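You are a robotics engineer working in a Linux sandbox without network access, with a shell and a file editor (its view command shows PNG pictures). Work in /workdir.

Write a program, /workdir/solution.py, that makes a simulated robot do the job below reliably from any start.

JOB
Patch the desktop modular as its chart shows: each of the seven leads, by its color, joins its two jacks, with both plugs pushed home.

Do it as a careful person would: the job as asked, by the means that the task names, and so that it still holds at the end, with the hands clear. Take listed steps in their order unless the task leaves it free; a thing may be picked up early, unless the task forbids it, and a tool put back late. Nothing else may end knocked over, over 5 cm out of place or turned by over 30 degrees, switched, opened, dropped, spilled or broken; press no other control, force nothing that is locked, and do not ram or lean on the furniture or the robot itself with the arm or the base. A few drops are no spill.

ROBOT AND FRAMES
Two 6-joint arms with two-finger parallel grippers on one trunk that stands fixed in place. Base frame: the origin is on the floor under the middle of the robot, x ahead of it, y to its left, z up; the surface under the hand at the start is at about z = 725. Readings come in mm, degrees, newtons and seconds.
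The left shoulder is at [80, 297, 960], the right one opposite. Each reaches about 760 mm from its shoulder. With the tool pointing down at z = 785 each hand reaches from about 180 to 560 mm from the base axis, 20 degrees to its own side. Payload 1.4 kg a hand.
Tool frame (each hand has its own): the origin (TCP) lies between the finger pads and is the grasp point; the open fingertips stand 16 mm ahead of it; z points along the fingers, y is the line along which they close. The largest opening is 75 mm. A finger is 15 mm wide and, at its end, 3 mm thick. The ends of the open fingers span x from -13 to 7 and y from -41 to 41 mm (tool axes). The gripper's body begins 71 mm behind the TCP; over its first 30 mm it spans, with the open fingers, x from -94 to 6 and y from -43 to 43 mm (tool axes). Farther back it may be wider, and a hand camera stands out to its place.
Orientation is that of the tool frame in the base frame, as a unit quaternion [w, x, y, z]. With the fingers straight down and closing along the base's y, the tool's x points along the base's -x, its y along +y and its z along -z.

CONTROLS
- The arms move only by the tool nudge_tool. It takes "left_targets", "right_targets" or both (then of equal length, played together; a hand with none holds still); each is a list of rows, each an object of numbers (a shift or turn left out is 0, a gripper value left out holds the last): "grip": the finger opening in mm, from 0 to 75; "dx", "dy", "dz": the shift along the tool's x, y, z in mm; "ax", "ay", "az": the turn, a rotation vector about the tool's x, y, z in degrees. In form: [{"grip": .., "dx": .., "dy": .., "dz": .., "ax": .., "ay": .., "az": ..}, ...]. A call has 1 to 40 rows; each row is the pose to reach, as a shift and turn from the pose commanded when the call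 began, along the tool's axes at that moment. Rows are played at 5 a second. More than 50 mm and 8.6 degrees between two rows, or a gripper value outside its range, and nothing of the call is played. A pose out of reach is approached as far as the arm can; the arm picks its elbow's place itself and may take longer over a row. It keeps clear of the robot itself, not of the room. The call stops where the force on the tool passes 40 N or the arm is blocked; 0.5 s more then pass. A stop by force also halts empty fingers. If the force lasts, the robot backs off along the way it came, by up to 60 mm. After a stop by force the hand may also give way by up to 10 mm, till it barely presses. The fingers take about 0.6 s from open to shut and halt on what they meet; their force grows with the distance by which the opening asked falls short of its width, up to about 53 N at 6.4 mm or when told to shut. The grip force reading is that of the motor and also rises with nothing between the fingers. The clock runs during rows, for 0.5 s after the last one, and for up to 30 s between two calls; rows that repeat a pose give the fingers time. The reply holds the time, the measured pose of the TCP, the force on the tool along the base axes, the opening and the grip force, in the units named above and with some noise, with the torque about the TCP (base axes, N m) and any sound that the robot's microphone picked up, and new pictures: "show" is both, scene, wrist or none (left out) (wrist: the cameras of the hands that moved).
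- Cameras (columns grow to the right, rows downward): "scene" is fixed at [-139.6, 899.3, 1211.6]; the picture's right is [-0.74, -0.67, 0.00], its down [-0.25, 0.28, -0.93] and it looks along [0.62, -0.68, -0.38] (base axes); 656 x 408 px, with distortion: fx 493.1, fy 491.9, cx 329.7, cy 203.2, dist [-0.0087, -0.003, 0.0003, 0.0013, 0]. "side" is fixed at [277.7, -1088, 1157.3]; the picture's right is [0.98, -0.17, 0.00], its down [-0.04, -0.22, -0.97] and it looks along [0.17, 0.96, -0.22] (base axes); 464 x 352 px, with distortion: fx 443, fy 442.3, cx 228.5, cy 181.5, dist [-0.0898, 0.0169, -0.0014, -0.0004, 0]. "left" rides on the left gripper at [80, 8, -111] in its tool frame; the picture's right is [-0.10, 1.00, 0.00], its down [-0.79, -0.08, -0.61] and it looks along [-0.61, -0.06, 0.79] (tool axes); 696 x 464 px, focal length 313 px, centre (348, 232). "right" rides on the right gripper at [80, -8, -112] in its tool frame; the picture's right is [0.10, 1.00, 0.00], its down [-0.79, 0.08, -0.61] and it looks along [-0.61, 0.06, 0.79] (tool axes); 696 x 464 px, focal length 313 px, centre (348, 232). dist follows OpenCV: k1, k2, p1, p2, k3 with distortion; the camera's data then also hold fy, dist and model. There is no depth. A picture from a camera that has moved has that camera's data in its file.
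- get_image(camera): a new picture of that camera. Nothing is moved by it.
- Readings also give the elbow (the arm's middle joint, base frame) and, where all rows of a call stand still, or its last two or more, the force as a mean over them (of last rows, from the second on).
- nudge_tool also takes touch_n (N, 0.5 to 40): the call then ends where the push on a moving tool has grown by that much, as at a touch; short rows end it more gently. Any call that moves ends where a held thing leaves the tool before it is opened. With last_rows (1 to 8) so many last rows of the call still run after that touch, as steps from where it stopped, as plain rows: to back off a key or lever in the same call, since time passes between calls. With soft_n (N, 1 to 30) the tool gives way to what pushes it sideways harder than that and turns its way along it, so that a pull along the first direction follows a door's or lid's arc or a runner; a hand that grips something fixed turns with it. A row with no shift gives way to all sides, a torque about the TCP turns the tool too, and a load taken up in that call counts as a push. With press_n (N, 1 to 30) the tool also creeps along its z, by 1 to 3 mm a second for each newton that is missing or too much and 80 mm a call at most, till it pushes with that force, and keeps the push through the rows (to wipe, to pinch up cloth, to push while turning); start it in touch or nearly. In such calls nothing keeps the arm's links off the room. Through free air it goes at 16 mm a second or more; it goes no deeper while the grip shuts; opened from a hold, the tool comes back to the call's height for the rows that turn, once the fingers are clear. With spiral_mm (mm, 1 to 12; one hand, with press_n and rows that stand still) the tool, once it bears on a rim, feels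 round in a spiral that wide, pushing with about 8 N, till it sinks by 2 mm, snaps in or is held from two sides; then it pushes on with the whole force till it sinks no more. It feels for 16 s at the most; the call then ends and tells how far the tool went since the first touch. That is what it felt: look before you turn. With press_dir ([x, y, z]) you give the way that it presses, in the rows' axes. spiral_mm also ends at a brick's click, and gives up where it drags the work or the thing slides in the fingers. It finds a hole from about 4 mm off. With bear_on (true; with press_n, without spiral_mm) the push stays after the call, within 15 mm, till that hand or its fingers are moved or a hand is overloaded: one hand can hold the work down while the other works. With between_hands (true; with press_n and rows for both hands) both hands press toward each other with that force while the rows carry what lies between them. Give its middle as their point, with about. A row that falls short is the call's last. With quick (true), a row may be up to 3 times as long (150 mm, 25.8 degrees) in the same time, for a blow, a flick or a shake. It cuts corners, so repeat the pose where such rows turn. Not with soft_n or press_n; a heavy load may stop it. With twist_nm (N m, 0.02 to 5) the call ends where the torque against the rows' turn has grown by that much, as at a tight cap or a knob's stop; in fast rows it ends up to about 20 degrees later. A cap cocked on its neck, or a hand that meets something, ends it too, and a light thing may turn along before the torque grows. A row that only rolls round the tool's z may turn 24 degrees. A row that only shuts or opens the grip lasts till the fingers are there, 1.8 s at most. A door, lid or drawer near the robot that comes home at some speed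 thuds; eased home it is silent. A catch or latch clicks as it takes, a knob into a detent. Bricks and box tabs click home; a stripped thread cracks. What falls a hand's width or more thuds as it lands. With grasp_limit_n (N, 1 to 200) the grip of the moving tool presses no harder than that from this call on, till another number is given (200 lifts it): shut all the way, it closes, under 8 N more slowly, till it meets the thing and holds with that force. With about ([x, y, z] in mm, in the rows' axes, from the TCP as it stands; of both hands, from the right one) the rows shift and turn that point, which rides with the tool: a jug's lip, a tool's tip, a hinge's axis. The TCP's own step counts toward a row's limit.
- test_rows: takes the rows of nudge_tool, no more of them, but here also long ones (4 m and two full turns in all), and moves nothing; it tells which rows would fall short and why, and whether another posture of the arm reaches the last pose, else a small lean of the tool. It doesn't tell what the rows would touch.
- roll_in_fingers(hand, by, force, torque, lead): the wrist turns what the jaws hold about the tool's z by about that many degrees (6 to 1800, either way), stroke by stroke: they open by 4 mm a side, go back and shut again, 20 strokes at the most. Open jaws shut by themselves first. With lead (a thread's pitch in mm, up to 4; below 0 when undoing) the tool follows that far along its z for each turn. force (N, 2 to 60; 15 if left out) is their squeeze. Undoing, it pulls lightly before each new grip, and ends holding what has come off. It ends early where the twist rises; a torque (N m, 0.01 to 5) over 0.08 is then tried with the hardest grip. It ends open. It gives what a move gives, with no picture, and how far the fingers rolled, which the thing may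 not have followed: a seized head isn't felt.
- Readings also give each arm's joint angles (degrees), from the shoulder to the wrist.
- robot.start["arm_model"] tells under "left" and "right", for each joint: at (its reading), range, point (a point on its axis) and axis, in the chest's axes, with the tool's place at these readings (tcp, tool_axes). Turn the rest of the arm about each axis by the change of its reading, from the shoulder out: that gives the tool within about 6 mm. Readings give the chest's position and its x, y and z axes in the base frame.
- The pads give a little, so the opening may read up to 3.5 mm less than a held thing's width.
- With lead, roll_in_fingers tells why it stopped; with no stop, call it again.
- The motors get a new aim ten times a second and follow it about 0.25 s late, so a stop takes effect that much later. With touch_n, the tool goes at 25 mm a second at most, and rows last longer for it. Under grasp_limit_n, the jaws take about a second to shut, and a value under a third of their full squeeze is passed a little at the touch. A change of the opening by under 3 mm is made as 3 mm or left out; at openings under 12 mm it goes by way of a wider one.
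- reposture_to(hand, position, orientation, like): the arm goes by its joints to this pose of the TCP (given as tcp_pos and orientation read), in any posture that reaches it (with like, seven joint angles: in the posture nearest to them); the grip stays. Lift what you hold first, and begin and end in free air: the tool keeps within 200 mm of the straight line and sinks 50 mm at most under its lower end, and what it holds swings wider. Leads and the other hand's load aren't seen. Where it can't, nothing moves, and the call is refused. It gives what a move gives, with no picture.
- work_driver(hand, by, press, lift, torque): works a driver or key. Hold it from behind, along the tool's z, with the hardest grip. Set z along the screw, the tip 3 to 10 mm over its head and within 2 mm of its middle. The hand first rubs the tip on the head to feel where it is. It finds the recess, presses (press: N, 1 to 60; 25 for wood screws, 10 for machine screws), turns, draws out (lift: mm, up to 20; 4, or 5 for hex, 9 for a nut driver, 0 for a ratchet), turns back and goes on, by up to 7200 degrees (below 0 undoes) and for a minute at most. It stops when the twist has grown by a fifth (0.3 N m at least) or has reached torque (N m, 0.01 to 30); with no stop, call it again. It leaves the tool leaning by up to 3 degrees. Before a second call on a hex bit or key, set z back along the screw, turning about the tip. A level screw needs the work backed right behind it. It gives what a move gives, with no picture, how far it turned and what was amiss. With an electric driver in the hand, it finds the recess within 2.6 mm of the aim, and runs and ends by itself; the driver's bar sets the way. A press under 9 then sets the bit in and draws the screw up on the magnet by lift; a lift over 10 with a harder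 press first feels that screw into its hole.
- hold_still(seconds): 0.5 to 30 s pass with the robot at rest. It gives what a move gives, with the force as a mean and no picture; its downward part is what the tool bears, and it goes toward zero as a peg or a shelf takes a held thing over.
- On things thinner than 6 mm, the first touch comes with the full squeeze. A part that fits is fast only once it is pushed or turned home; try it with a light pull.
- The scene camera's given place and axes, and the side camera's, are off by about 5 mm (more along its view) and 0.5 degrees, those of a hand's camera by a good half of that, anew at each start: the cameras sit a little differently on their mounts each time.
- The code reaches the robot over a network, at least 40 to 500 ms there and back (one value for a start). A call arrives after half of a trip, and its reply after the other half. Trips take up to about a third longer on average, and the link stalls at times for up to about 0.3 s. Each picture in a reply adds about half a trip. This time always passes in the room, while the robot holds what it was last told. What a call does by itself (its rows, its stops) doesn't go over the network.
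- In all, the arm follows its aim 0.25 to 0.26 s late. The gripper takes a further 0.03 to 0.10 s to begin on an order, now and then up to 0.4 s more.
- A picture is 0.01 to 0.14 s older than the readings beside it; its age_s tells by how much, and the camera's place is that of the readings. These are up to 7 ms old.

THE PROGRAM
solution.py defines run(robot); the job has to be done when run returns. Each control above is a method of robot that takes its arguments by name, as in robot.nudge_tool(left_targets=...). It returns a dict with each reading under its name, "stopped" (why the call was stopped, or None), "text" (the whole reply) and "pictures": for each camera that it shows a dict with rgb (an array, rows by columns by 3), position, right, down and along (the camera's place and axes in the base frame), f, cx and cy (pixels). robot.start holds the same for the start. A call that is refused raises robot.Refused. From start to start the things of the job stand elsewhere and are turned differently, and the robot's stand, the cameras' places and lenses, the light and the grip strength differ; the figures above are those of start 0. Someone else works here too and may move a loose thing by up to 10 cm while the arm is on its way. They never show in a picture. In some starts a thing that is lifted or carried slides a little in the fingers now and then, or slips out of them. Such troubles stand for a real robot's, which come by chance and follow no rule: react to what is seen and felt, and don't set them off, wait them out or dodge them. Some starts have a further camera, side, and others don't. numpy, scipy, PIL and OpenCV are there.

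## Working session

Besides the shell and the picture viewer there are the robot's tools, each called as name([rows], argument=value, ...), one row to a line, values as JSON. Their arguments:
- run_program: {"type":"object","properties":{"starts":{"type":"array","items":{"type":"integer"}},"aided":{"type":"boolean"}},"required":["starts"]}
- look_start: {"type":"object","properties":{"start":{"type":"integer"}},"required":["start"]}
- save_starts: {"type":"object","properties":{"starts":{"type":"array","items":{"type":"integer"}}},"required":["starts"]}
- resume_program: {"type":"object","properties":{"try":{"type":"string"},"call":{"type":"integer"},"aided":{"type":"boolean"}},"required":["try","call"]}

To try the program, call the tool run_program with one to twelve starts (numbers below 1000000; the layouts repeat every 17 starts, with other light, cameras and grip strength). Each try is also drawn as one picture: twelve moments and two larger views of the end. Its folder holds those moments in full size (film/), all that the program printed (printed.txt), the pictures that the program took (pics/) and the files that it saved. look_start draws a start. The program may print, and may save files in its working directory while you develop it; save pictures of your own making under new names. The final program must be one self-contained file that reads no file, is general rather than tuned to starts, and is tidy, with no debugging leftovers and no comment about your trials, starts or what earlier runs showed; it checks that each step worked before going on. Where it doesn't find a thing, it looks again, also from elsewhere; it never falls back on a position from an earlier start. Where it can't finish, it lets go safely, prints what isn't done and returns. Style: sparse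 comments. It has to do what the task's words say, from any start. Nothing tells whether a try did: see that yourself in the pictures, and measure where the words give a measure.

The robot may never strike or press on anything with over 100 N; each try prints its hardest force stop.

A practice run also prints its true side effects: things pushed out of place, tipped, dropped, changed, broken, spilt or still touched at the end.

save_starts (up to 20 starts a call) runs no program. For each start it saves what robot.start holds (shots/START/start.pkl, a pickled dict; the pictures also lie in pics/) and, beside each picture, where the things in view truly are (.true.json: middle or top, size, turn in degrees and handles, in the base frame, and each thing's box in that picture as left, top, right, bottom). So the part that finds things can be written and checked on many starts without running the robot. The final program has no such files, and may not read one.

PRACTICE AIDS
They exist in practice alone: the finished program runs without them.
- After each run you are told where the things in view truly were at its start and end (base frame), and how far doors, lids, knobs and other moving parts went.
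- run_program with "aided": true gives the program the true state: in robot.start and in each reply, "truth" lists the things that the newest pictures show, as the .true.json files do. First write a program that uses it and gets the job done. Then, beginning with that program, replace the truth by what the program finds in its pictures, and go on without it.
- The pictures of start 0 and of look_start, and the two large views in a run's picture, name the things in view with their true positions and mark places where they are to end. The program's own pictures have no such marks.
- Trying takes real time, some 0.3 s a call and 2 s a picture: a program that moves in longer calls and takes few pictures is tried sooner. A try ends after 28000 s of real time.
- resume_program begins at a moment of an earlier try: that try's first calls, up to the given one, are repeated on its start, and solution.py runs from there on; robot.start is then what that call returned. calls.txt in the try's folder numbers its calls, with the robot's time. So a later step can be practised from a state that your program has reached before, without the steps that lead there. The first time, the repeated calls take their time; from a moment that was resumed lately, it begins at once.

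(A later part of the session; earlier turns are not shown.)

run_program(starts=[213,214,215,222,223,224])

```text
start 213: the program ran to its end; ended at 1636 s after 879 calls; force stops 0; side effects: none; picture: runs/024_start213/film.png
truly, at the start (base frame, mm): red synth lead middle [285.0, 529.0, 740.0]; red synth plug middle [408.0, 550.0, 744.0], turned -89.0 degrees; red synth plug middle [409.0, 513.0, 744.0], turned -89.0 degrees; orange synth lead middle [288.0, 307.0, 740.0]; orange synth plug middle [412.0, 328.0, 744.0], turned -89.0 degrees; orange synth plug middle [413.0, 291.0, 744.0], turned -89.0 degrees; yellow synth lead middle [279.0, -253.0, 740.0]; yellow synth plug middle [403.0, -232.0, 744.0], turned -89.0 degrees; yellow synth plug middle [404.0, -269.0, 744.0], turned -89.0 degrees; green synth lead middle [287.0, 381.0, 740.0]; green synth plug middle [411.0, 402.0, 744.0], turned -89.0 degrees; green synth plug middle [411.0, 365.0, 744.0], turned -89.0 degrees; blue synth lead middle [286.0, 455.0, 740.0]; blue synth plug middle [409.0, 476.0, 744.0], turned -89.0 degrees; blue synth plug middle [410.0, 439.0, 744.0], turned -89.0 degrees; purple synth lead middle [276.0, -105.0, 740.0]
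truly, at the end (base frame, mm): red synth lead middle [393.0, 258.0, 758.0]; red synth plug middle [495.0, 193.0, 759.0], turned -93.0 degrees; red synth plug middle [501.0, 306.0, 801.0], turned -92.0 degrees; orange synth lead middle [409.0, 174.0, 745.0]; orange synth plug middle [489.0, 49.0, 759.0], turned -93.0 degrees; orange synth plug middle [500.0, 288.0, 759.0], turned -92.0 degrees; yellow synth lead middle [388.0, 166.0, 782.0]; yellow synth plug middle [491.0, 97.0, 759.0], turned -93.0 degrees; yellow synth plug middle [499.0, 258.0, 801.0], turned -92.0 degrees; green synth lead middle [376.0, 188.0, 755.0]; green synth plug middle [497.0, 210.0, 801.0], turned -93.0 degrees; green synth plug middle [493.0, 145.0, 759.0], turned -93.0 degrees; blue synth lead middle [394.0, 92.0, 752.0]; blue synth plug middle [487.0, 1.0, 759.0], turned -93.0 degrees; blue synth plug middle [494.0, 162.0, 801.0], turned -92.0 degrees; purple synth lead middle [406.0, 47.0, 770.0]
14 14 {'yellow': 0}

start 214: the program ran to its end; ended at 1204 s after 824 calls; force stops 0; side effects: none; picture: runs/024_start214/film.png
truly, at the start (base frame, mm): red synth lead middle [270.0, 611.0, 740.0]; red synth plug middle [393.0, 634.0, 744.0], turned -88.0 degrees; red synth plug middle [394.0, 597.0, 744.0], turned -88.0 degrees; orange synth lead middle [277.0, 389.0, 740.0]; orange synth plug middle [400.0, 412.0, 744.0], turned -88.0 degrees; orange synth plug middle [401.0, 375.0, 744.0], turned -88.0 degrees; yellow synth lead middle [280.0, -133.0, 740.0]; yellow synth plug middle [404.0, -115.0, 744.0], turned -90.0 degrees; yellow synth plug middle [403.0, -152.0, 744.0], turned -90.0 degrees; green synth lead middle [274.0, 463.0, 740.0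]; green synth plug middle [398.0, 486.0, 744.0], turned -88.0 degrees; green synth plug middle [399.0, 449.0, 744.0], turned -88.0 degrees; blue synth lead middle [272.0, 537.0, 740.0]; blue synth plug middle [395.0, 560.0, 744.0], turned -88.0 degrees; blue synth plug middle [396.0, 523.0, 744.0], turned -88.0 degrees; purple synth lead middle [281.0, 15.0, 740.0]
truly, at the end (base frame, mm): red synth lead middle [379.0, 332.0, 757.0]; red synth plug middle [483.0, 266.0, 759.0], turned -92.0 degrees; red synth plug middle [486.0, 380.0, 801.0], turned -92.0 degrees; orange synth lead middle [397.0, 246.0, 746.0]; orange synth plug middle [478.0, 122.0, 759.0], turned -92.0 degrees; orange synth plug middle [486.0, 362.0, 759.0], turned -91.0 degrees; yellow synth lead middle [378.0, 254.0, 767.0]; yellow synth plug middle [480.0, 170.0, 759.0], turned -92.0 degrees; yellow synth plug middle [485.0, 332.0, 801.0], turned -92.0 degrees; green synth lead middle [363.0, 261.0, 755.0]; green synth plug middle [483.0, 284.0, 801.0], turned -92.0 degrees; green synth plug middle [481.0, 218.0, 759.0], turned -92.0 degrees; blue synth lead middle [385.0, 166.0, 752.0]; blue synth plug middle [477.0, 74.0, 759.0], turned -92.0 degrees; blue synth plug middle [482.0, 236.0, 801.0], turned -92.0 degrees; purple synth lead middle [359.0, 94.0, 756.0]
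14 14 {}

start 215: the program ran to its end; ended at 1555 s after 987 calls; force stops 0; side effects: none; picture: runs/024_start215/film.png
truly, at the start (base frame, mm): red synth lead middle [282.0, 520.0, 740.0]; red synth plug middle [406.0, 538.0, 744.0], turned -90.0 degrees; red synth plug middle [406.0, 501.0, 744.0], turned -90.0 degrees; orange synth lead middle [281.0, 298.0, 740.0]; orange synth plug middle [405.0, 315.0, 744.0], turned -90.0 degrees; orange synth plug middle [405.0, 279.0, 744.0], turned -90.0 degrees; yellow synth lead middle [274.0, -243.0, 740.0]; yellow synth plug middle [398.0, -226.0, 744.0], turned -91.0 degrees; yellow synth plug middle [398.0, -263.0, 744.0], turned -91.0 degrees; green synth lead middle [281.0, 372.0, 740.0]; green synth plug middle [405.0, 389.0, 744.0], turned -90.0 degrees; green synth plug middle [405.0, 353.0, 744.0], turned -90.0 degrees; blue synth lead middle [282.0, 446.0, 740.0]; blue synth plug middle [406.0, 464.0, 744.0], turned -90.0 degrees; blue synth plug middle [406.0, 427.0, 744.0], turned -90.0 degrees; purple synth lead middle [276.0, -95.0, 740.0]
truly, at the end (base frame, mm): red synth lead middle [394.0, 275.0, 761.0]; red synth plug middle [505.0, 223.0, 759.0], turned -86.0 degrees; red synth plug middle [497.0, 336.0, 801.0], turned -86.0 degrees; orange synth lead middle [401.0, 191.0, 741.0]; orange synth plug middle [497.0, 318.0, 759.0], turned -86.0 degrees; orange synth plug middle [514.0, 79.0, 759.0], turned -86.0 degrees; yellow synth lead middle [404.0, 203.0, 768.0]; yellow synth plug middle [512.0, 127.0, 759.0], turned -85.0 degrees; yellow synth plug middle [500.0, 288.0, 801.0], turned -86.0 degrees; green synth lead middle [386.0, 207.0, 754.0]; green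 synth plug middle [503.0, 241.0, 801.0], turned -86.0 degrees; green synth plug middle [508.0, 175.0, 759.0], turned -86.0 degrees; blue synth lead middle [417.0, 113.0, 752.0]; blue synth plug middle [518.0, 31.0, 759.0], turned -86.0 degrees; blue synth plug middle [507.0, 193.0, 801.0], turned -86.0 degrees; purple synth lead middle [421.0, 40.0, 749.0]
14 14 {'yellow': 0}

start 222: the program ran to its end; ended at 1261 s after 831 calls; force stops 0; side effects: none; picture: runs/024_start222/film.png
truly, at the start (base frame, mm): red synth lead middle [269.0, 583.0, 740.0]; red synth plug middle [393.0, 602.0, 744.0], turned -90.0 degrees; red synth plug middle [393.0, 565.0, 744.0], turned -90.0 degrees; orange synth lead middle [268.0, 361.0, 740.0]; orange synth plug middle [392.0, 380.0, 744.0], turned -90.0 degrees; orange synth plug middle [392.0, 343.0, 744.0], turned -90.0 degrees; yellow synth lead middle [288.0, -194.0, 740.0]; yellow synth plug middle [412.0, -176.0, 744.0], turned -90.0 degrees; yellow synth plug middle [412.0, -212.0, 744.0], turned -90.0 degrees; green synth lead middle [268.0, 435.0, 740.0]; green synth plug middle [392.0, 454.0, 744.0], turned -90.0 degrees; green synth plug middle [392.0, 417.0, 744.0], turned -90.0 degrees; blue synth lead middle [269.0, 509.0, 740.0]; blue synth plug middle [393.0, 528.0, 744.0], turned -90.0 degrees; blue synth plug middle [393.0, 491.0, 744.0], turned -90.0 degrees; purple synth lead middle [288.0, -46.0, 740.0]
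truly, at the end (base frame, mm): red synth lead middle [416.0, 358.0, 760.0]; red synth plug middle [513.0, 280.0, 759.0], turned -99.0 degrees; red synth plug middle [530.0, 393.0, 801.0], turned -98.0 degrees; orange synth lead middle [405.0, 272.0, 742.0]; orange synth plug middle [527.0, 375.0, 759.0], turned -98.0 degrees; orange synth plug middle [492.0, 138.0, 759.0], turned -99.0 degrees; yellow synth lead middle [405.0, 278.0, 772.0]; yellow synth plug middle [499.0, 185.0, 759.0], turned -98.0 degrees; yellow synth plug middle [523.0, 345.0, 801.0], turned -98.0 degrees; green synth lead middle [392.0, 285.0, 755.0]; green synth plug middle [516.0, 298.0, 801.0], turned -98.0 degrees; green synth plug middle [506.0, 233.0, 759.0], turned -98.0 degrees; blue synth lead middle [403.0, 192.0, 753.0]; blue synth plug middle [484.0, 91.0, 759.0], turned -99.0 degrees; blue synth plug middle [509.0, 250.0, 801.0], turned -98.0 degrees; purple synth lead middle [370.0, 123.0, 756.0]
14 14 {}

start 223: the program ran to its end; ended at 1460 s after 840 calls; force stops 0; side effects: none; picture: runs/024_start223/film.png
truly, at the start (base frame, mm): red synth lead middle [328.0, 579.0, 740.0]; red synth plug middle [453.0, 591.0, 744.0], turned -93.0 degrees; red synth plug middle [451.0, 554.0, 744.0], turned -93.0 degrees; orange synth lead middle [317.0, 357.0, 740.0]; orange synth plug middle [442.0, 370.0, 744.0], turned -93.0 degrees; orange synth plug middle [440.0, 333.0, 744.0], turned -93.0 degrees; yellow synth lead middle [325.0, -189.0, 740.0]; yellow synth plug middle [448.0, -164.0, 744.0], turned -87.0 degrees; yellow synth plug middle [449.0, -201.0, 744.0], turned -87.0 degrees; green synth lead middle [320.0, 431.0, 740.0]; green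 synth plug middle [445.0, 443.0, 744.0], turned -93.0 degrees; green synth plug middle [443.0, 407.0, 744.0], turned -93.0 degrees; blue synth lead middle [324.0, 505.0, 740.0]; blue synth plug middle [449.0, 518.0, 744.0], turned -93.0 degrees; blue synth plug middle [447.0, 481.0, 744.0], turned -93.0 degrees; purple synth lead middle [318.0, -41.0, 740.0]
truly, at the end (base frame, mm): red synth lead middle [423.0, 269.0, 756.0]; red synth plug middle [535.0, 220.0, 759.0], turned -84.0 degrees; red synth plug middle [522.0, 333.0, 801.0], turned -84.0 degrees; orange synth lead middle [453.0, 188.0, 745.0]; orange synth plug middle [550.0, 77.0, 759.0], turned -84.0 degrees; orange synth plug middle [524.0, 315.0, 759.0], turned -83.0 degrees; yellow synth lead middle [430.0, 191.0, 770.0]; yellow synth plug middle [545.0, 125.0, 759.0], turned -84.0 degrees; yellow synth plug middle [527.0, 286.0, 801.0], turned -84.0 degrees; green synth lead middle [416.0, 200.0, 755.0]; green synth plug middle [532.0, 238.0, 801.0], turned -84.0 degrees; green synth plug middle [540.0, 172.0, 759.0], turned -84.0 degrees; blue synth lead middle [452.0, 108.0, 752.0]; blue synth plug middle [556.0, 29.0, 759.0], turned -84.0 degrees; blue synth plug middle [538.0, 190.0, 801.0], turned -83.0 degrees; purple synth lead middle [436.0, 34.0, 756.0]
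14 14 {}

start 224: the program ran to its end; ended at 1481 s after 852 calls; force stops 0; side effects: none; picture: runs/024_start224/film.png
truly, at the start (base frame, mm): red synth lead middle [270.0, 649.0, 740.0]; red synth plug middle [393.0, 673.0, 744.0], turned -87.0 degrees; red synth plug middle [395.0, 636.0, 744.0], turned -87.0 degrees; orange synth lead middle [281.0, 427.0, 740.0]; orange synth plug middle [404.0, 452.0, 744.0], turned -87.0 degrees; orange synth plug middle [406.0, 415.0, 744.0], turned -87.0 degrees; yellow synth lead middle [281.0, -85.0, 740.0]; yellow synth plug middle [405.0, -62.0, 744.0], turned -88.0 degrees; yellow synth plug middle [406.0, -99.0, 744.0], turned -88.0 degrees; green synth lead middle [277.0, 501.0, 740.0]; green synth plug middle [400.0, 525.0, 744.0], turned -87.0 degrees; green synth plug middle [402.0, 489.0, 744.0], turned -87.0 degrees; blue synth lead middle [274.0, 575.0, 740.0]; blue synth plug middle [397.0, 600.0, 744.0], turned -87.0 degrees; blue synth plug middle [398.0, 563.0, 744.0], turned -87.0 degrees; purple synth lead middle [276.0, 63.0, 740.0]
truly, at the end (base frame, mm): red synth lead middle [378.0, 410.0, 761.0]; red synth plug middle [488.0, 353.0, 759.0], turned -88.0 degrees; red synth plug middle [484.0, 467.0, 801.0], turned -88.0 degrees; orange synth lead middle [382.0, 326.0, 741.0]; orange synth plug middle [484.0, 449.0, 759.0], turned -88.0 degrees; orange synth plug middle [491.0, 210.0, 759.0], turned -89.0 degrees; yellow synth lead middle [382.0, 333.0, 770.0]; yellow synth plug middle [491.0, 257.0, 759.0], turned -88.0 degrees; yellow synth plug middle [486.0, 419.0, 801.0], turned -88.0 degrees; green synth lead middle [368.0, 342.0, 755.0]; green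 synth plug middle [487.0, 371.0, 801.0], turned -88.0 degrees; green synth plug middle [488.0, 305.0, 759.0], turned -88.0 degrees; blue synth lead middle [395.0, 247.0, 753.0]; blue synth plug middle [493.0, 162.0, 759.0], turned -89.0 degrees; blue synth plug middle [488.0, 323.0, 801.0], turned -88.0 degrees; purple synth lead middle [374.0, 173.0, 756.0]
14 14 {}
```

```bash
cd /workdir && cp -r src src_024 && wc -l src/*.py && python3 sm.py 024 | head -150
```

```text
  129 src/00_base.py
   45 src/05_kin.py
  125 src/10_panel.py
   46 src/12_colour.py
   46 src/14_chart.py
  249 src/15_plug.py
  223 src/20_arm.py
  169 src/30_job.py
  525 src/40_patch.py
    8 src/50_run.py
 1565 total
== 024_start213
98 orange j9 l (-94,183,-36 -1°): h19 w12.4 in p c20 g?23 R S8 g0.9
1255 white j17 r (-76,-310,-41 -50°): h97 w12.6 in p NOPANEL c18 g11.3 R S8 g1.0
1347 yellow j13 r (-77,-342,-38 2°) r-12: RELAY h106 w12.3
REVIEW {3: [1.3, 2.1]} of 14
12 plain
== 024_start214
REVIEW {} of 14
14 plain
== 024_start215
1097 yellow j13 l (-143,-357,-34 0°) r-12: RELAY h105 w12.2
1135 yellow j13 l (-102,-195,-35 5°) r-12: h107 w12.5 in p c17 g13.7 R p g3.9 R p g3.9 R S12 g1.2
REVIEW {9: [1.8], 13: [5.9, 1.1], 14: []} of 14 g?126 g?127 g?128 g?129 g5.1 R p g0.7 R p g0.9
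REVIEW {9: [1.7], 14: []} of 14 g?137 g?138 g?139 g?140
13 plain
== 024_start222
986 white j17 r (-42,-346,-36 -60°): h95 w12.1 NOPANEL in p NOPANEL c18 g13.5 R S10 g0.3
REVIEW {15: [2.0]} of 14
13 plain
== 024_start223
REVIEW {2: [1.7, 2.1]} of 14
14 plain
== 024_start224
89 orange j14 l (-82,152,-34 4°): h18 w12.4 in p c17 g12.9 R STOP(blocked) p g3.2 R S5 g1.9
REVIEW {5: [1.3, 1.7], 9: [1.8], 12: [2.2, 2.2], 14: [1.7, 1.8]} of 14
13 plain
```

```bash
cd /workdir && cat mk.sh && cat src/00_base.py src/05_kin.py src/10_panel.py
```

```text
#!/bin/bash
# usage: mk.sh [experiment.py]
cd /workdir
python3 - "$@" <<'P'
import sys,glob
parts=[open(f).read().strip('\n') for f in sorted(glob.glob('src/*.py'))]
if len(sys.argv)>1: parts+=[open('dbg.py').read(),open(sys.argv[1]).read()]
s='\n\n\n'.join(parts)+'\n'
if len(sys.argv)==1: s=''.join(l for l in s.splitlines(True) if not l.rstrip().endswith('#D'))
compile(s,'solution.py','exec')
open('solution.py','w').write(s)
P
"""Patch a desktop modular synthesizer as its chart shows.

The hand cameras guide everything: the jack panel is the reference that corrects the arms'
readings, the chart gives the connections, and each plug is found by its colour and outline.
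Units are mm, radians and N unless a name says otherwise.
"""
import copy
from collections import Counter, namedtuple
from contextlib import suppress
from itertools import product

import cv2
import numpy as np
from scipy import ndimage
from scipy.optimize import least_squares, linear_sum_assignment
from scipy.spatial.transform import Rotation

X, Y, Z = np.eye(3)
DEG = np.pi / 180


def unit(v):
    return v / np.linalg.norm(v, axis=-1, keepdims=True)


def turn(rotvec):
    return cv2.Rodrigues(np.asarray(rotvec, float))[0]


def rotvec(matrix):
    return Rotation.from_matrix(matrix).as_rotvec()


def wrap(angle):
    return (angle + np.pi) % (2 * np.pi) - np.pi


def heading(yaw):
    return np.array([np.cos(yaw), np.sin(yaw), 0.0])


class Pose:
    """A rigid transform."""

    def __init__(self, R=np.eye(3), t=(0, 0, 0)):
        self.R, self.t = np.array(R, float), np.array(t, float)

    def __matmul__(self, other):
        return Pose(self.R @ other.R, self(other.t))

    def __call__(self, points):
        return np.asarray(points, float) @ self.R.T + self.t

    def inv(self):
        return Pose(self.R.T, -self.R.T @ self.t)

    def shifted(self, offset):
        return Pose(self.R, self.t + offset)

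    def error_to(self, other):
        return np.r_[other.t - self.t, rotvec(other.R @ self.R.T)]

    def moved(self, twist):
        return Pose(turn(twist[3:]) @ self.R, self.t + twist[:3])


class View:
    """A hand camera's picture with the best known pose of that camera."""

    def __init__(self, picture, gains=1.0):
        self.rgb = np.ascontiguousarray(picture["rgb"] * gains, np.float32)
        self.smooth = cv2.GaussianBlur(self.rgb, (0, 0), 0.7)
        self.gray = self.rgb.mean(axis=2)
        self.f = float(picture["f"])
        self.centre = np.array([picture["cx"], picture["cy"]], float) - 0.5
        axes = np.array([picture[k] for k in ("right", "down", "along")], float).T
        self.read = Pose(Rotation.from_matrix(axes).as_matrix(), picture["position"])
        self.pose = self.read

    def from_pose(self, pose):
        """The same picture, with its camera's pose given in another frame."""
        view = copy.copy(self)
        view.pose = pose
        return view

    def project(self, points, pose=None):
        pose = pose or self.pose
        local = (np.asarray(points) - pose.t) @ pose.R
        return self.f * local[..., :2] / np.maximum(local[..., 2:], 1.0) + self.centre

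    def rays(self, pixels, pose=None):
        flat = (np.asarray(pixels, float) - self.centre) / self.f
        return unit(np.concatenate([flat, np.ones_like(flat[..., :1])], -1)) @ (pose or self.pose).R.T

    def on_level(self, pixels, z):
        rays = self.rays(pixels)
        return self.pose.t + rays * (z - self.pose.t[2]) / np.minimum(rays[..., 2:], -1e-3)

    def sees(self, pixels, margin=2):
        size = np.array(self.gray.shape[::-1])
        return np.all((pixels >= margin) & (pixels <= size - 1 - margin), axis=-1)


def sample(image, pixels, border=cv2.BORDER_REPLICATE):
    grid = np.clip(np.asarray(pixels, np.float32), -1e4, 1e4)
    if grid.ndim == 2:
        return cv2.remap(image, grid[None], None, cv2.INTER_LINEAR, borderMode=border)[0]
    return cv2.remap(image, grid, None, cv2.INTER_LINEAR, borderMode=border)


def fit_camera(view, guess, points, pixels, prior=(30.0, 5 * DEG), scale=0.5):
    """The camera pose near guess that puts the points on their pixels, and each point's miss."""
    weights = np.repeat([0.3 / prior[0], 0.3 / prior[1]], 3)
    pose = guess
    for step in range(12):
        local = (points - pose.t) @ pose.R
        miss = pixels - view.project(points, pose)
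        trust = 1 / np.sqrt(1 + (miss ** 2).sum(1) / (scale + 30 * 0.4 ** step) ** 2)
        lens = np.zeros((len(points), 2, 3))
        lens[:, 0, 0] = lens[:, 1, 1] = view.f / local[:, 2]
        lens[:, :, 2] = -view.f * local[:, :2] / local[:, 2:] ** 2
        shift = -lens @ pose.R.T
        spin = np.cross((points - pose.t)[:, None], shift)
        rows = (np.concatenate([shift, spin], 2) * trust[:, None, None]).reshape(-1, 6)
        wanted = np.r_[(miss * trust[:, None]).ravel(), weights * pose.error_to(guess)]
        pose = pose.moved(np.linalg.lstsq(np.vstack([rows, np.diag(weights)]), wanted, rcond=None)[0])
    return pose, np.linalg.norm(pixels - view.project(points, pose), axis=1)


class Chain:
    """Kinematics of one arm."""

    JOINTS = [0, 1, 3, 4, 5, 6]
    STRAIGHTEST_ELBOW = 20 * DEG

    def __init__(self, model, chest):
        self.zero = np.array(model["at"])[self.JOINTS] * DEG
        self.limits = np.array(model["range"])[self.JOINTS] * DEG
        self.limits[2, 0] = self.STRAIGHTEST_ELBOW
        self.points = chest(np.array(model["point"])[self.JOINTS])
        self.axes = unit(np.array(model["axis"])[self.JOINTS]) @ chest.R.T
        self.tool = chest @ Pose(Rotation.from_matrix(np.array(model["tool_axes"]).T).as_matrix(), model["tcp"])

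    def forward(self, q):
        """The tool's pose and its Jacobian."""
        link, points, axes = Pose(), [], []
        for point, axis, angle in zip(self.points, self.axes, q - self.zero):
            points.append(link(point))
            axes.append(link.R @ axis)
            R = turn(axis * angle)
            link = link @ Pose(R, point - R @ point)
        tool = link @ self.tool
        return tool, np.hstack([np.cross(axes, tool.t - points), axes]).T

    def inverse(self, goal, q):
        """Joint angles nearest to the goal, and the miss that remains."""
        weight = np.repeat([1.0, 200.0], 3)
        for _ in range(40):
            tool, jacobian = self.forward(q)
            miss, jacobian = tool.error_to(goal) * weight, jacobian * weight[:, None]
            if np.linalg.norm(miss) < 0.005:
                break
            for _ in range(3):
                step = np.linalg.solve(jacobian.T @ jacobian + 25 * np.eye(6), jacobian.T @ miss)
                barred = (q <= self.limits[:, 0]) & (step < 0) | (q >= self.limits[:, 1]) & (step > 0)
                if not barred.any():
                    break
                jacobian = jacobian * ~barred
            if np.abs(step).max() < 1e-6:
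                break
            q = np.clip(q + step * min(1, 0.3 / np.abs(step).max()), *self.limits.T)
        return q, np.linalg.norm(miss)


# Panel frame: x into the case, y to the left, z up. Jacks 0-8 are the upper row from the left, 9-17 the lower.
PITCH = 48.0
JACKS = np.array([[0, (4 - column) * PITCH + 9 * row, 21 * row] for row in (1, -1) for column in range(9)])
PANEL_Z = 780.0
FACE_HALF = np.array([216.0, 56.0])


def dark_spots(view):
    """Centres and diameters of compact dark spots on a lighter ground."""
    gray = cv2.GaussianBlur(view.gray, (0, 0), 0.7)
    ratio = gray / (cv2.morphologyEx(gray, cv2.MORPH_CLOSE, np.ones((31, 31), np.uint8)) + 1)
    labels, _ = ndimage.label(ndimage.binary_fill_holes(ratio < 0.6))
    spots = []
    for index, box in enumerate(ndimage.find_objects(labels), 1):
        box = tuple(slice(max(s.start - 2, 0), s.stop + 2) for s in box)
        blob = labels[box] == index
        if not 25 <= blob.sum() <= 1200:
            continue
        axes = np.linalg.eigvalsh(np.cov(np.nonzero(blob), bias=True))
        if axes[0] < 0.2 * axes[1] or blob.sum() < 0.95 * 4 * np.pi * np.sqrt(axes.prod()):
            continue
        weight = np.clip((0.85 - ratio[box]) / 0.5, 0, 1) * ndimage.binary_dilation(blob)
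        weight[ndimage.binary_erosion(blob)] = 1
        row, column = ndimage.center_of_mass(weight)
        spots.append((column + box[1].start, row + box[0].start, 2 * np.sqrt(blob.sum() / np.pi)))
    return np.array(spots).reshape(-1, 3)


def find_jack_grid(view):
    """Camera pose in the panel's frame from the pattern of empty jacks, and the jacks that were seen."""
    spots = dark_spots(view)
    rays = view.rays(spots[:, :2])
    ahead = rays[:, 0] > 0.3
    spots, flat = spots[ahead], rays[ahead] / rays[ahead, :1]
    best = (None, np.zeros(len(JACKS), bool))
    for a in range(len(spots)):
        for b in range(len(spots)):
            step = flat[a] - flat[b]
            spacing = np.linalg.norm(spots[a, :2] - spots[b, :2]) / spots[[a, b], 2].mean()
            if abs(step[2]) >= 0.35 * step[1] or not 2.4 < spacing < 5:
                continue
            for first in (11, 12, 13, 14):
                guess = Pose(view.pose.R, JACKS[first] - flat[a] * PITCH / step[1])
                pose, points, pixels = guess, JACKS[first:first + 2], spots[[a, b], :2]
                for reach in (60, 110, 170, 500, 500):
                    pose, _ = fit_camera(view, guess, points, pixels, (100.0, 6 * DEG))
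                    gaps = np.linalg.norm(view.project(JACKS, pose)[:, None] - spots[:, :2], axis=2)
                    near = np.linalg.norm(JACKS - JACKS[first] + Y * PITCH / 2, axis=1) < reach
                    seen = near & (gaps.min(1) < (5 if reach < 500 else 2.5))
                    points, pixels = JACKS[seen], spots[gaps.argmin(1)[seen], :2]
                    if seen.sum() < 3:
                        break
                else:
                    if seen.sum() > best[1].sum():
                        best = (fit_camera(view, guess, points, pixels, (100.0, 6 * DEG), 0.3)[0], seen)
                    if seen.sum() >= 17:
                        return best
                if seen.sum() < 3:
                    break
    return best


class PanelPrint:
    """The panel's jacks and lettering as first seen, for finding the panel again behind plugs and cords."""

    SCALE = 1.5
    HALF = np.array([17, 11])

    def __init__(self, view, pose):
        self.patches = []
        face = self.flatten(view, pose, 0)
        centres = [jack[1:] + [0, rise] for jack in JACKS for rise in (0, 16)]
        centres += [np.array([y, 48.0]) for y in np.arange(-4, 4.5, 0.5) * PITCH]
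        for centre in centres:
            at = np.round((centre + FACE_HALF + 8) * self.SCALE).astype(int)
            patch = self.window(face, at, 0)
            if patch.std() > 0.05 and np.percentile(patch, 70) > 0.85:
                self.patches.append((at, patch.copy()))

    def flatten(self, view, pose, margin):
        half = FACE_HALF + 8 + margin / self.SCALE
        ys, zs = (np.arange(2 * h * self.SCALE + 1) / self.SCALE - h for h in half)
        grid = np.stack(np.broadcast_arrays(0.0, ys[None], zs[:, None]), -1)
        face = cv2.GaussianBlur(sample(view.gray, view.project(grid, pose), cv2.BORDER_CONSTANT), (0, 0), 0.9)
        return (face + 8) / (cv2.morphologyEx(face, cv2.MORPH_CLOSE, np.ones((29, 29), np.uint8)) + 8)

    def window(self, face, at, margin):
        low, high = at - self.HALF, at + self.HALF + 1 + 2 * margin
        return face[low[1]:high[1], low[0]:high[0]]

    def scores(self, view, pose, margin):
        face = self.flatten(view, pose, margin)
        face += np.random.default_rng(0).normal(0, 0.01, face.shape).astype(np.float32)
        return [cv2.matchTemplate(self.window(face, at, margin), patch, cv2.TM_CCOEFF_NORMED)
                for at, patch in self.patches]

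    def matches(self, view, pose, scores, least):
        points, found = [], []
        for (at, _), score in zip(self.patches, scores):
            row, column = np.unravel_index(score.argmax(), score.shape)
            if score[row, column] < least or not 0 < min(row, column) <= max(row, column) < len(score) - 1:
                continue
            fine = [(a - c) / (2 * (a - 2 * b + c) - 1e-6)
                    for a, b, c in (score[row, column - 1:column + 2], score[row - 1:row + 2, column])]
            points.append(np.r_[0, at / self.SCALE - FACE_HALF - 8])
            found.append(points[-1] + np.r_[0, (np.array([column, row]) + fine - len(score) // 2) / self.SCALE])
        return np.array(points).reshape(-1, 3), view.project(np.array(found).reshape(-1, 3), pose)

    def locate(self, view, guess, search=25.0):
        """Camera pose in the panel's frame and the number of letterings that confirm it, or None."""
        margin, slack = int(search * self.SCALE), 10
        scores = self.scores(view, guess, margin)
        spread = np.ones((slack + 1, slack + 1), np.uint8)
        votes = sum(cv2.dilate(np.maximum(s - 0.65, 0) ** 2, spread) for s in scores)
        row, column = np.unravel_index(cv2.GaussianBlur(votes, (0, 0), 3).argmax(), votes.shape)
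        guess = guess.shifted(-np.array([0, column - margin, row - margin]) / self.SCALE)
        pose = guess
        for margin, least, tolerance in ((slack + 4, 0.72, 1.5), (5, 0.78, 0.6), (3, 0.8, 0.3)):
            points, pixels = self.matches(view, pose, self.scores(view, pose, margin), least)
            if len(points) < 5:
                return None
            pose, miss = fit_camera(view, guess, points, pixels, (20.0, 2 * DEG), tolerance)
        good = miss < 0.8
        lettering = good & (np.linalg.norm(points[:, None] - JACKS, axis=2).min(1) > 5)
        return (pose, lettering.sum()) if good.sum() >= 6 and lettering.sum() > 0.3 * good.sum() else None
```

```bash
cd /workdir && cat src/12_colour.py src/14_chart.py src/15_plug.py
```

```text
PANEL_TINT = np.array([1.13, 1.0, 0.81])
# Hue (degrees) and its tolerance, least saturation.
COLOURS = {"red": (1, 11, 0.55), "orange": (25, 10, 0.66), "yellow": (48, 10, 0.66), "green": (128, 32, 0.33),
           "blue": (220, 20, 0.42), "purple": (285, 35, 0.33), "white": None}


def ramp(value, zero, one):
    return np.clip((value - zero) / (one - zero), 0, 1)


def hsv(rgb):
    return np.moveaxis(cv2.cvtColor(np.float32(rgb).reshape(1, -1, 3), cv2.COLOR_RGB2HSV).reshape(rgb.shape), -1, 0)


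def likeness(rgb, colour, light):
    """How well each pixel passes for a lead of that colour, 0 to 1. White must be as bright as light."""
    hue, saturation, value = hsv(rgb)
    if COLOURS[colour] is None:
        return ramp(saturation, 0.30, 0.20) * ramp(value, 0.75 * light, light)
    middle, tolerance, least = COLOURS[colour]
    # Where red is overexposed, the warm colours look yellower and paler.
    glare = ramp(rgb[..., 0], 235, 248)
    drift = glare * (7 if colour in ("orange", "yellow") else 0)
    off = np.abs((hue - middle - drift + 180) % 360 - 180) - drift
    return ramp(off, tolerance + 3, tolerance - 3) * ramp(saturation + 0.08 * glare, least - 0.07, least + 0.07) * ramp(value, 25, 50)


def tint_of(rgb, colour):
    """How much more of a lead's colour each pixel has than the panel would. White counts as bluish."""
    pure = cv2.cvtColor(np.float32([[[(COLOURS[colour] or (215,))[0], 1, 1]]]), cv2.COLOR_HSV2RGB)[0, 0]
    way = unit(pure - pure.mean())
    return rgb @ np.float32(way - PANEL_TINT @ way / PANEL_TINT.sum())


def hue_doubts(hue):
    """How far the hue is from that of each colour, in tolerances."""
    return {name: np.abs(wrap((hue - shade[0]) * DEG)) / ((shade[1] + 16) * DEG) for name, shade in COLOURS.items() if shade}


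def white_balance(view, camera):
    """Gains that give the panel, seen from that camera pose, its usual tint. Red is left as it is."""
    points = np.array([[0, y, z] for y in np.arange(-200, 201, 8) for z in (-40, -8, 0, 8)])
    pixels = view.project(points, camera)
    colours = sample(view.rgb, pixels[view.sees(pixels)])
    tint = np.median(colours[colours.sum(1) >= np.median(colours.sum(1))], axis=0)
    return PANEL_TINT / PANEL_TINT[0] * tint[0] / tint
def dark_quadrilaterals(view):
    """Corners of wide dark fields on a light ground: top left, top right, bottom right, bottom left."""
    pale = cv2.medianBlur(np.clip(view.rgb.min(axis=2), 0, 255).astype(np.uint8), 5)
    for level in np.arange(0.75, 0.3, -0.05) * np.percentile(pale, 97):
        dark = cv2.morphologyEx((pale < level).astype(np.uint8), cv2.MORPH_OPEN, np.ones((3, 3), np.uint8))
        for contour in cv2.findContours(dark, cv2.RETR_LIST, cv2.CHAIN_APPROX_NONE)[0]:
            hull = cv2.convexHull(contour)
            if not 5000 < cv2.contourArea(hull) < 60000:
                continue
            corners = cv2.approxPolyDP(hull, 0.02 * cv2.arcLength(hull, True), True)[:, 0]
            if len(corners) == 4:
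                rays = view.rays(corners)
                order = np.argsort(-np.arctan2(rays[:, 1], rays[:, 0])).reshape(2, 2)
                (top_left, low_left), (top_right, low_right) = (pair[np.argsort(-rays[pair, 2])] for pair in order)
                yield corners[[top_left, top_right, low_right, low_left]].astype(np.float32)


def chart_dots(view, corners):
    """Hue, saturation and value at each jack of the drawing, relative to the chart's white."""
    size, border = np.array([432, 120]), 12
    warp = cv2.getPerspectiveTransform(corners, np.float32([(0, 0), (1, 0), (1, 1), (0, 1)] * size + border))
    drawing = cv2.warpPerspective(view.rgb, warp, tuple((size + 2 * border).tolist()))
    drawing /= np.percentile(drawing[4 - border:], 70, axis=(0, 1)) + 1
    radius = np.hypot(*np.mgrid[-12:13, -12:13])
    ring, ground = (radius > 4) & (radius < 7.5), (radius > 9.5) & (radius < 12)
    roundness = cv2.filter2D(drawing.max(axis=2), -1, ring / ring.sum() - ground / ground.sum())
    dots = []
    for column, row in (border + size * [0.5, 0.595] - JACKS[:, 1:] * [1.01, 1.3]).astype(int):
        down, right = np.divmod(roundness[row - 5:row + 6, column - 7:column + 8].argmax(), 15)
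        dots.append(drawing[row + down - 6:row + down - 3, column + right - 8:column + right - 5].mean(axis=(0, 1)))
    return hsv(np.array(dots))


def read_chart(view):
    """The two jacks of each colour in the chart's drawing of the panel, or None."""
    names = 2 * list(COLOURS) + ["free"] * (len(JACKS) - 2 * len(COLOURS))
    for corners in dark_quadrilaterals(view):
        hue, saturation, value = chart_dots(view, corners)
        tinted = ramp(saturation, 0.25, 0.45) * ramp(value, 0.25, 0.4)
        doubt = {name: 1 - tinted + off ** 2 for name, off in hue_doubts(hue).items()}
        doubt.update(white=tinted + ramp(value, 0.9, 0.55), free=tinted + ramp(value, 0.55, 0.9))
        doubt = np.array([doubt[name] for name in names])
        slots, jacks = linear_sum_assignment(doubt)
        if doubt[slots, jacks].max() < 0.8:
            return {name: sorted(int(jack) for slot, jack in zip(slots, jacks) if names[slot] == name) for name in COLOURS}
    return None
# A plug's parts along its axis from the collar's face: from, to, radius at either end.
PIN = (0.0, 29.7, 2.9, 2.9)
COLLAR = (-3.0, 0.0, 7.2, 7.2)
BARREL = (-28.0, -3.0, 7.0, 7.0)
CONE = (-40.0, -28.0, 2.8, 4.1)
MIDDLE = np.mean(BARREL[:2])
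CONTOURS = ("barrel", "cone", "pin", "front", "rear", "tip")
# Arcs that show on a plug seen from behind: place, radius, angles from the eye's side, and whether its colour ends there.
ARCS = [(CONE[0], 3.0, np.linspace(-80, 80, 7), False), (CONE[1], CONE[3], np.linspace(-80, 80, 9), False),
        (BARREL[0], 6.8, np.linspace(-70, 70, 13), False), (BARREL[1], BARREL[3], np.linspace(-55, 55, 11), True),
        (BARREL[0], BARREL[2], np.r_[-150:-100:5j, 100:150:5j], True)]


class Plug:
    """A plug's axis: the middle of its collar's face and the way its pin points."""

    def __init__(self, point, way):
        self.point, self.way = np.array(point, float), unit(np.array(way, float))

    def at(self, distance):
        return self.point + np.multiply.outer(distance, self.way)

    def carried(self, pose):
        return Plug(pose(self.point), pose.R @ self.way)

    def reversed(self):
        return Plug(self.at(2 * MIDDLE), -self.way)

    def raised(self, eye, height):
        """The plug that looks the same from the eye and lies so much higher."""
        ray = eye - self.at(MIDDLE)
        return Plug(self.point + ray * height / ray[2], self.way)

    def distance(self, other):
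        return np.linalg.norm(self.at(MIDDLE) - other.at(MIDDLE))

    @property
    def yaw(self):
        return np.arctan2(self.way[1], self.way[0])

    def covers(self, eye, rays, *parts):
        """Which rays from the eye meet one of these parts."""
        start, pace = (eye - self.point) @ self.way, rays @ self.way + 1e-9
        off, drift = eye - self.at(start), rays - np.outer(pace, self.way)
        nearest = -(drift @ off) / (drift ** 2).sum(1)
        hit = np.zeros(len(rays), bool)
        for low, high, *radii in parts:
            along = np.clip(start + nearest * pace, low, high)
            gap = np.linalg.norm(off + drift * ((along - start) / pace)[:, None], axis=1)
            hit |= gap < np.interp(along, [low, high], radii)
        return hit

    def outline(self, eye):
        """Points of the contours seen from the eye, their tangents, points inside them, and their groups."""
        toward = eye - self.at((eye - self.point) @ self.way)
        front, side = unit(toward), unit(np.cross(self.way, toward))
        rows = []
        for group, (low, high, *radii), count in (("barrel", BARREL, 12), ("cone", CONE, 5), ("pin", PIN, 8)):
            along = np.linspace(low + 1.5, high - 1.5, count)
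            radius = np.interp(along, [low, high], radii)
            slope = (radii[1] - radii[0]) / (high - low)
            angle = np.arccos(np.clip((radius + slope * ((eye - self.at(along)) @ self.way)) / np.linalg.norm(toward), -1, 1))
            rows += [(group, s, r, sign * a, slope, s) for sign in (1, -1) for s, r, a in zip(along, radius, angle)]
        rows += [("front", BARREL[1], BARREL[3], a, None, BARREL[1] - 3) for a in np.linspace(-1.1, 1.1, 9)]
        rows += [("rear", BARREL[0], BARREL[2], a, None, BARREL[0] + 3) for a in np.linspace(0, 2 * np.pi, 24, False)]
        rows += [("tip", PIN[1], PIN[3] - 0.5, a, None, PIN[1] - 3) for a in np.linspace(0, 2 * np.pi, 12, False)]
        groups, along, radius, angle, slope, inner = map(np.array, zip(*rows))
        out = np.outer(np.cos(angle), front) + np.outer(np.sin(angle), side)
        slope = slope.astype(float)[:, None]
        tangents = np.where(np.isnan(slope), np.cross(self.way, out), self.way + slope * out)
        inside = self.at(inner) + out * (radius * (groups == "front"))[:, None]
        return self.at(along) + out * radius[:, None], tangents, inside, groups


def plug_edges(view, plug, colour, reach):
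    """Where the plug's contours are found in the picture: pixels, normals, groups and how clear each is."""
    eye = view.pose.t
    points, tangents, inside, groups = plug.outline(eye)
    pixels = view.project(points)
    normals = unit(view.project(points + 0.1 * tangents) - pixels + 1e-9)[:, ::-1] * [1, -1]
    normals *= np.sign(((pixels - view.project(inside)) * normals).sum(1))[:, None]
    metal = (groups == "pin") | (groups == "tip")
    outside = view.rays(pixels + 2 * normals)
    hidden = plug.covers(eye, outside, BARREL, CONE) | metal & plug.covers(eye, outside, COLLAR, PIN)
    shown = view.sees(pixels, 3) & (~hidden | (groups == "front"))

    steps = np.arange(-reach - 2.5, reach + 2.6, 0.5)
    profile = sample(view.smooth, pixels[:, None] + steps[:, None] * normals[:, None])
    change = np.linalg.norm(profile[:, 7:-3] - profile[:, 3:-7], axis=2)
    inner, outer = profile[:, :-10], profile[:, 10:]
    gate = likeness(inner, colour, 70) - 0.8 * likeness(outer, colour, 0.95 * inner.max(axis=2) + 1)
    gate = np.where(metal[:, None], 1.0, gate.clip(0))
    steps = steps[5:-5]
    peak = np.pad((change[:, 1:-1] >= change[:, :-2]) & (change[:, 1:-1] > change[:, 2:]), ((0, 0), (1, 1)))
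    score = peak * np.sqrt(change) * gate * np.exp(-0.5 * (steps / reach) ** 2)
    best = score.argmax(1).clip(1, len(steps) - 2)
    a, b, c = (change[np.arange(len(best)), best + k] for k in (-1, 0, 1))
    shift = steps[best] + 0.5 * np.clip((a - c) / (2 * (a - 2 * b + c) - 1e-6), -1, 1)
    clear = ramp(score.max(1), 2, 5) * np.where(metal, 0.6, 1.0) * shown
    return pixels + shift[:, None] * normals, normals, np.where(shown, groups, ""), clear


def fit_plug(view, guess, colour, prior):
    """The plug that best explains the view, and the share of each contour that was found.

    prior(plug) gives residuals in standard deviations."""
    across = np.linalg.svd(guess.way[None])[2][1:]

    def make(x):
        way = unit(guess.way + x[3:] @ across / 30)
        return Plug(guess.at(MIDDLE) + x[:3] - MIDDLE * way, way)

    def misses(x):
        return ((view.project(make(x).outline(view.pose.t)[0]) - pixels) * normals).sum(1)

    x = np.zeros(5)
    for reach in (7, 4, 2.5, 2):
        pixels, normals, groups, clear = plug_edges(view, make(x), colour, reach)
        miss, pull = misses(x), prior(make(x))
        slopes = np.array([misses(x + step) - miss for step in np.eye(5) * 0.01]).T / 0.01
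        pulls = np.array([prior(make(x + step)) - pull for step in np.eye(5) * 0.01]).T / 0.01
        change = np.zeros(5)
        for scale in (1.0, 0.5, 0.3, 0.25):
            trust = clear / np.sqrt(1 + ((miss + slopes @ change) / (scale * reach)) ** 2) / 0.8
            change = np.linalg.lstsq(np.vstack([slopes * trust[:, None], pulls]), -np.r_[miss * trust, pull], rcond=None)[0]
        x = x + change
    found = (clear > 0.3) & (np.abs(misses(x)) < 1.2)
    return make(x), {name: found[groups == name].sum() / max((groups == name).sum(), 3) for name in CONTOURS}


def relative_slopes(image, floor):
    """Each channel's gradient to the right and downward, in parts of the steepest one nearby."""
    slopes = np.stack([np.atleast_3d(cv2.Sobel(image, cv2.CV_32F, dx, 1 - dx, scale=1 / 8)) for dx in (1, 0)])
    return slopes / (cv2.dilate(np.sqrt((slopes ** 2).sum((0, 3))), np.ones((5, 5), np.uint8)) + floor)[..., None]


def fit_held(view, colour, grasped, trust):
    """The plug between the fingers, which may have slid or turned since it was grasped. All is in the tool's frame."""
    shading, tinting = relative_slopes(np.log(view.smooth + 15), 0.04), relative_slopes(tint_of(view.smooth, colour), 1.5)
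    pitches, slides, lifts = grid = np.meshgrid(np.arange(-24, 18.1, 0.75), np.arange(-12, 10.1, 2), np.arange(-7, 5.1, 0.25), indexing="ij")
    up = np.cross(grasped.way, Y)

    def placed(pitch, slide, lift):
        way = turn(Y * pitch * DEG) @ grasped.way
        return Plug(grasped.at(MIDDLE + slide) + lift * up - MIDDLE * way, way)

    shifts = np.outer(slides[0], grasped.way) + np.outer(lifts[0], up)
    score = -trust * np.log1p(((pitches / 2.5) ** 2 + (slides * trust / 4.5) ** 2 + ((lifts + 0.5) / 1.5) ** 2) / 4)
    for layer, pitch in zip(score, pitches[:, 0, 0]):
        plug = placed(pitch, 0, 0)
        side = unit(np.cross(plug.way, view.pose.t - plug.point))
        for along, radius, angles, coloured in ARCS:
            out = np.outer(np.cos(angles * DEG), np.cross(side, plug.way)) + np.outer(np.sin(angles * DEG), side)
            points = plug.at(along) + radius * out
            normals = unit(view.project(points + 0.1 * out) - view.project(points))
            pixels = view.project(points + shifts[:, None])
            slope = sum(np.atleast_3d(sample(field, pixels)) * normal[:, None]
                        for field, normal in zip(tinting if coloured else shading, normals.T))
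            layer += ((slope.clip(None, 0) if coloured else slope) ** 2).sum((1, 2)).reshape(layer.shape)
    weights = np.exp(score - score.max())
    log('  fit', np.round([np.average(values, weights=weights) for values in grid], 1), round(score.max(), 1))  #D
    return placed(*(np.average(values, weights=weights) for values in grid))


def lying(guess, table):
    """Prior for a plug that lies on the table or on something there."""
    def prior(plug):
        shift = plug.point - guess.point
        sunk = table + np.array([BARREL[2], BARREL[3], PIN[3]]) - plug.at(np.array([BARREL[0], 0, PIN[1]]))[:, 2]
        return np.r_[shift / [25, 25, 8], plug.way[2] / (4 * DEG), wrap(plug.yaw - guess.yaw) / (25 * DEG), sunk.clip(0)]
    return prior


def hanging(mouth):
    """Prior for a plug that hangs by its tip in the jack with that mouth."""
    def prior(plug):
        gap = (mouth - plug.point) @ plug.way
        return np.r_[(gap - 25) / 3, (plug.at(gap) - mouth) / 1.2, (plug.way[1:] - [0, 0.2]) / [0.25, 0.12]]
    return prior


def cord_ahead(view, plug, colour):
    """How far the lead's colour goes on from the barrel in the plug's own way, 0 to 1."""
    side, reach = unit(np.cross(plug.way, view.pose.t - plug.point)), np.arange(30, 64, 3.0)
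    light = 0.75 * np.median(sample(view.smooth, view.project(plug.at(np.arange(-25, -5)))).max(axis=1))
    points = plug.at(reach + MIDDLE)[:, None] + np.multiply.outer(np.outer(0.3 * reach - 5, np.linspace(-1, 1, 21)), side)
    like = likeness(sample(view.smooth, view.project(points), cv2.BORDER_CONSTANT), colour, light)
    return like.max(axis=1).mean()


def distinct(plugs, apart=13):
    kept = []
    for plug in plugs:
        if all(plug.distance(other) > apart for other in kept):
            kept.append(plug)
    return kept


def spot_plugs(view, colour, level):
    """Rough places of the plugs of that colour that lie at about that level."""
    ground = cv2.morphologyEx(view.smooth.max(axis=2), cv2.MORPH_OPEN, np.ones((45, 45), np.uint8))
    like = likeness(view.smooth, colour, np.clip(2.1 * ground, 70, 170))
    mask = cv2.morphologyEx((like > 0.5).astype(np.uint8), cv2.MORPH_CLOSE, np.ones((3, 3), np.uint8))
    depth = cv2.GaussianBlur(cv2.distanceTransform(mask, cv2.DIST_L2, 5), (0, 0), 1.0)
    pixels = np.argwhere((depth > 2.5) & (depth >= cv2.dilate(depth, np.ones((9, 9)))))[:, ::-1]
    middles = view.on_level(pixels, level)
    distance = (middles - view.pose.t) @ view.pose.R[:, 2]
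    radius = depth[pixels[:, 1], pixels[:, 0]] * distance / view.f
    # Along and across from the barrel's middle, and how much the colour is expected there.
    along, across, weight = np.array([(s, y, 1.0) for s in (-10, -3, 3, 10) for y in (-5, 0, 5)]
                                     + [(s, 0, 1.0) for s in (-18, -22, -26, -31)]
                                     + [(s, 0, -1.0 if COLOURS[colour] else -0.2) for s in (25, 30, 35, 40)]
                                     + [(s, y, -1.0) for s in (-30, -23, 24, 30) for y in (-6, 6)]
                                     + [(s, y, -0.5) for s in (-10, 0, 10) for y in (-10.5, 10.5)]).T
    # The lead's other plug may lie close along one side.
    weights = [weight] + [np.where((side * across > 5.5) & (along < 20), 0.2 * weight, weight) for side in (1, -1)]
    ways = np.array([heading(yaw) for yaw in np.arange(0, 360, 6) * DEG])[:, None]
    spots = []
    for middle, size in zip(middles, radius):
        if not 3.8 < size < 17 or (middle - view.pose.t) @ view.pose.R[:, 2] > 480:
            continue
        sides = unit(np.cross(ways, view.pose.t - middle))
        for aside, weight in zip((0, -size / 2, size / 2), weights[:3 if size > 8.5 else 1]):
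            centres = middle + ways * np.arange(-15, 16, 3.0)[:, None] + sides * aside
            places = centres[:, :, None] + (ways * along[:, None] + sides * across[:, None])[:, None]
            score = sample(like, view.project(places).reshape(-1, len(weight), 2), cv2.BORDER_CONSTANT) @ weight
            best = np.unravel_index(score.argmax(), centres.shape[:2])
            if score.max() > 8:
                way = ways[best[0], 0]
                spots.append((score.max(), Plug(centres[best] - MIDDLE * way, way)))
    return distinct((plug for _, plug in sorted(spots, key=lambda spot: -spot[0])), 10)


def convincing(found):
    return found["barrel"] > 0.45 and sum(found.values()) - found["barrel"] > 2.3 + 3 * max(0.6 - found["barrel"], 0)


def has_colour(view, plug, colour):
    """Whether the shaded parts of the plug, which glare has not changed, are nearest to that colour."""
    if COLOURS[colour] is None:
        return True
    side = unit(np.cross(plug.way, view.pose.t - plug.point))
    points = plug.at(np.arange(-32, -6, 1.5))[:, None] + np.outer(np.linspace(-6, 6, 13), side)
    colours = sample(view.smooth, view.project(points.reshape(-1, 3)))
    colours = colours[likeness(colours, colour, 0) > 0.5]
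    if len(colours) < 20:
        return False
    doubts = hue_doubts(hsv(np.median(colours[np.argsort(colours[:, 1])[:len(colours) // 3]], axis=0))[0])
    return min(doubts, key=doubts.get) == colour
```

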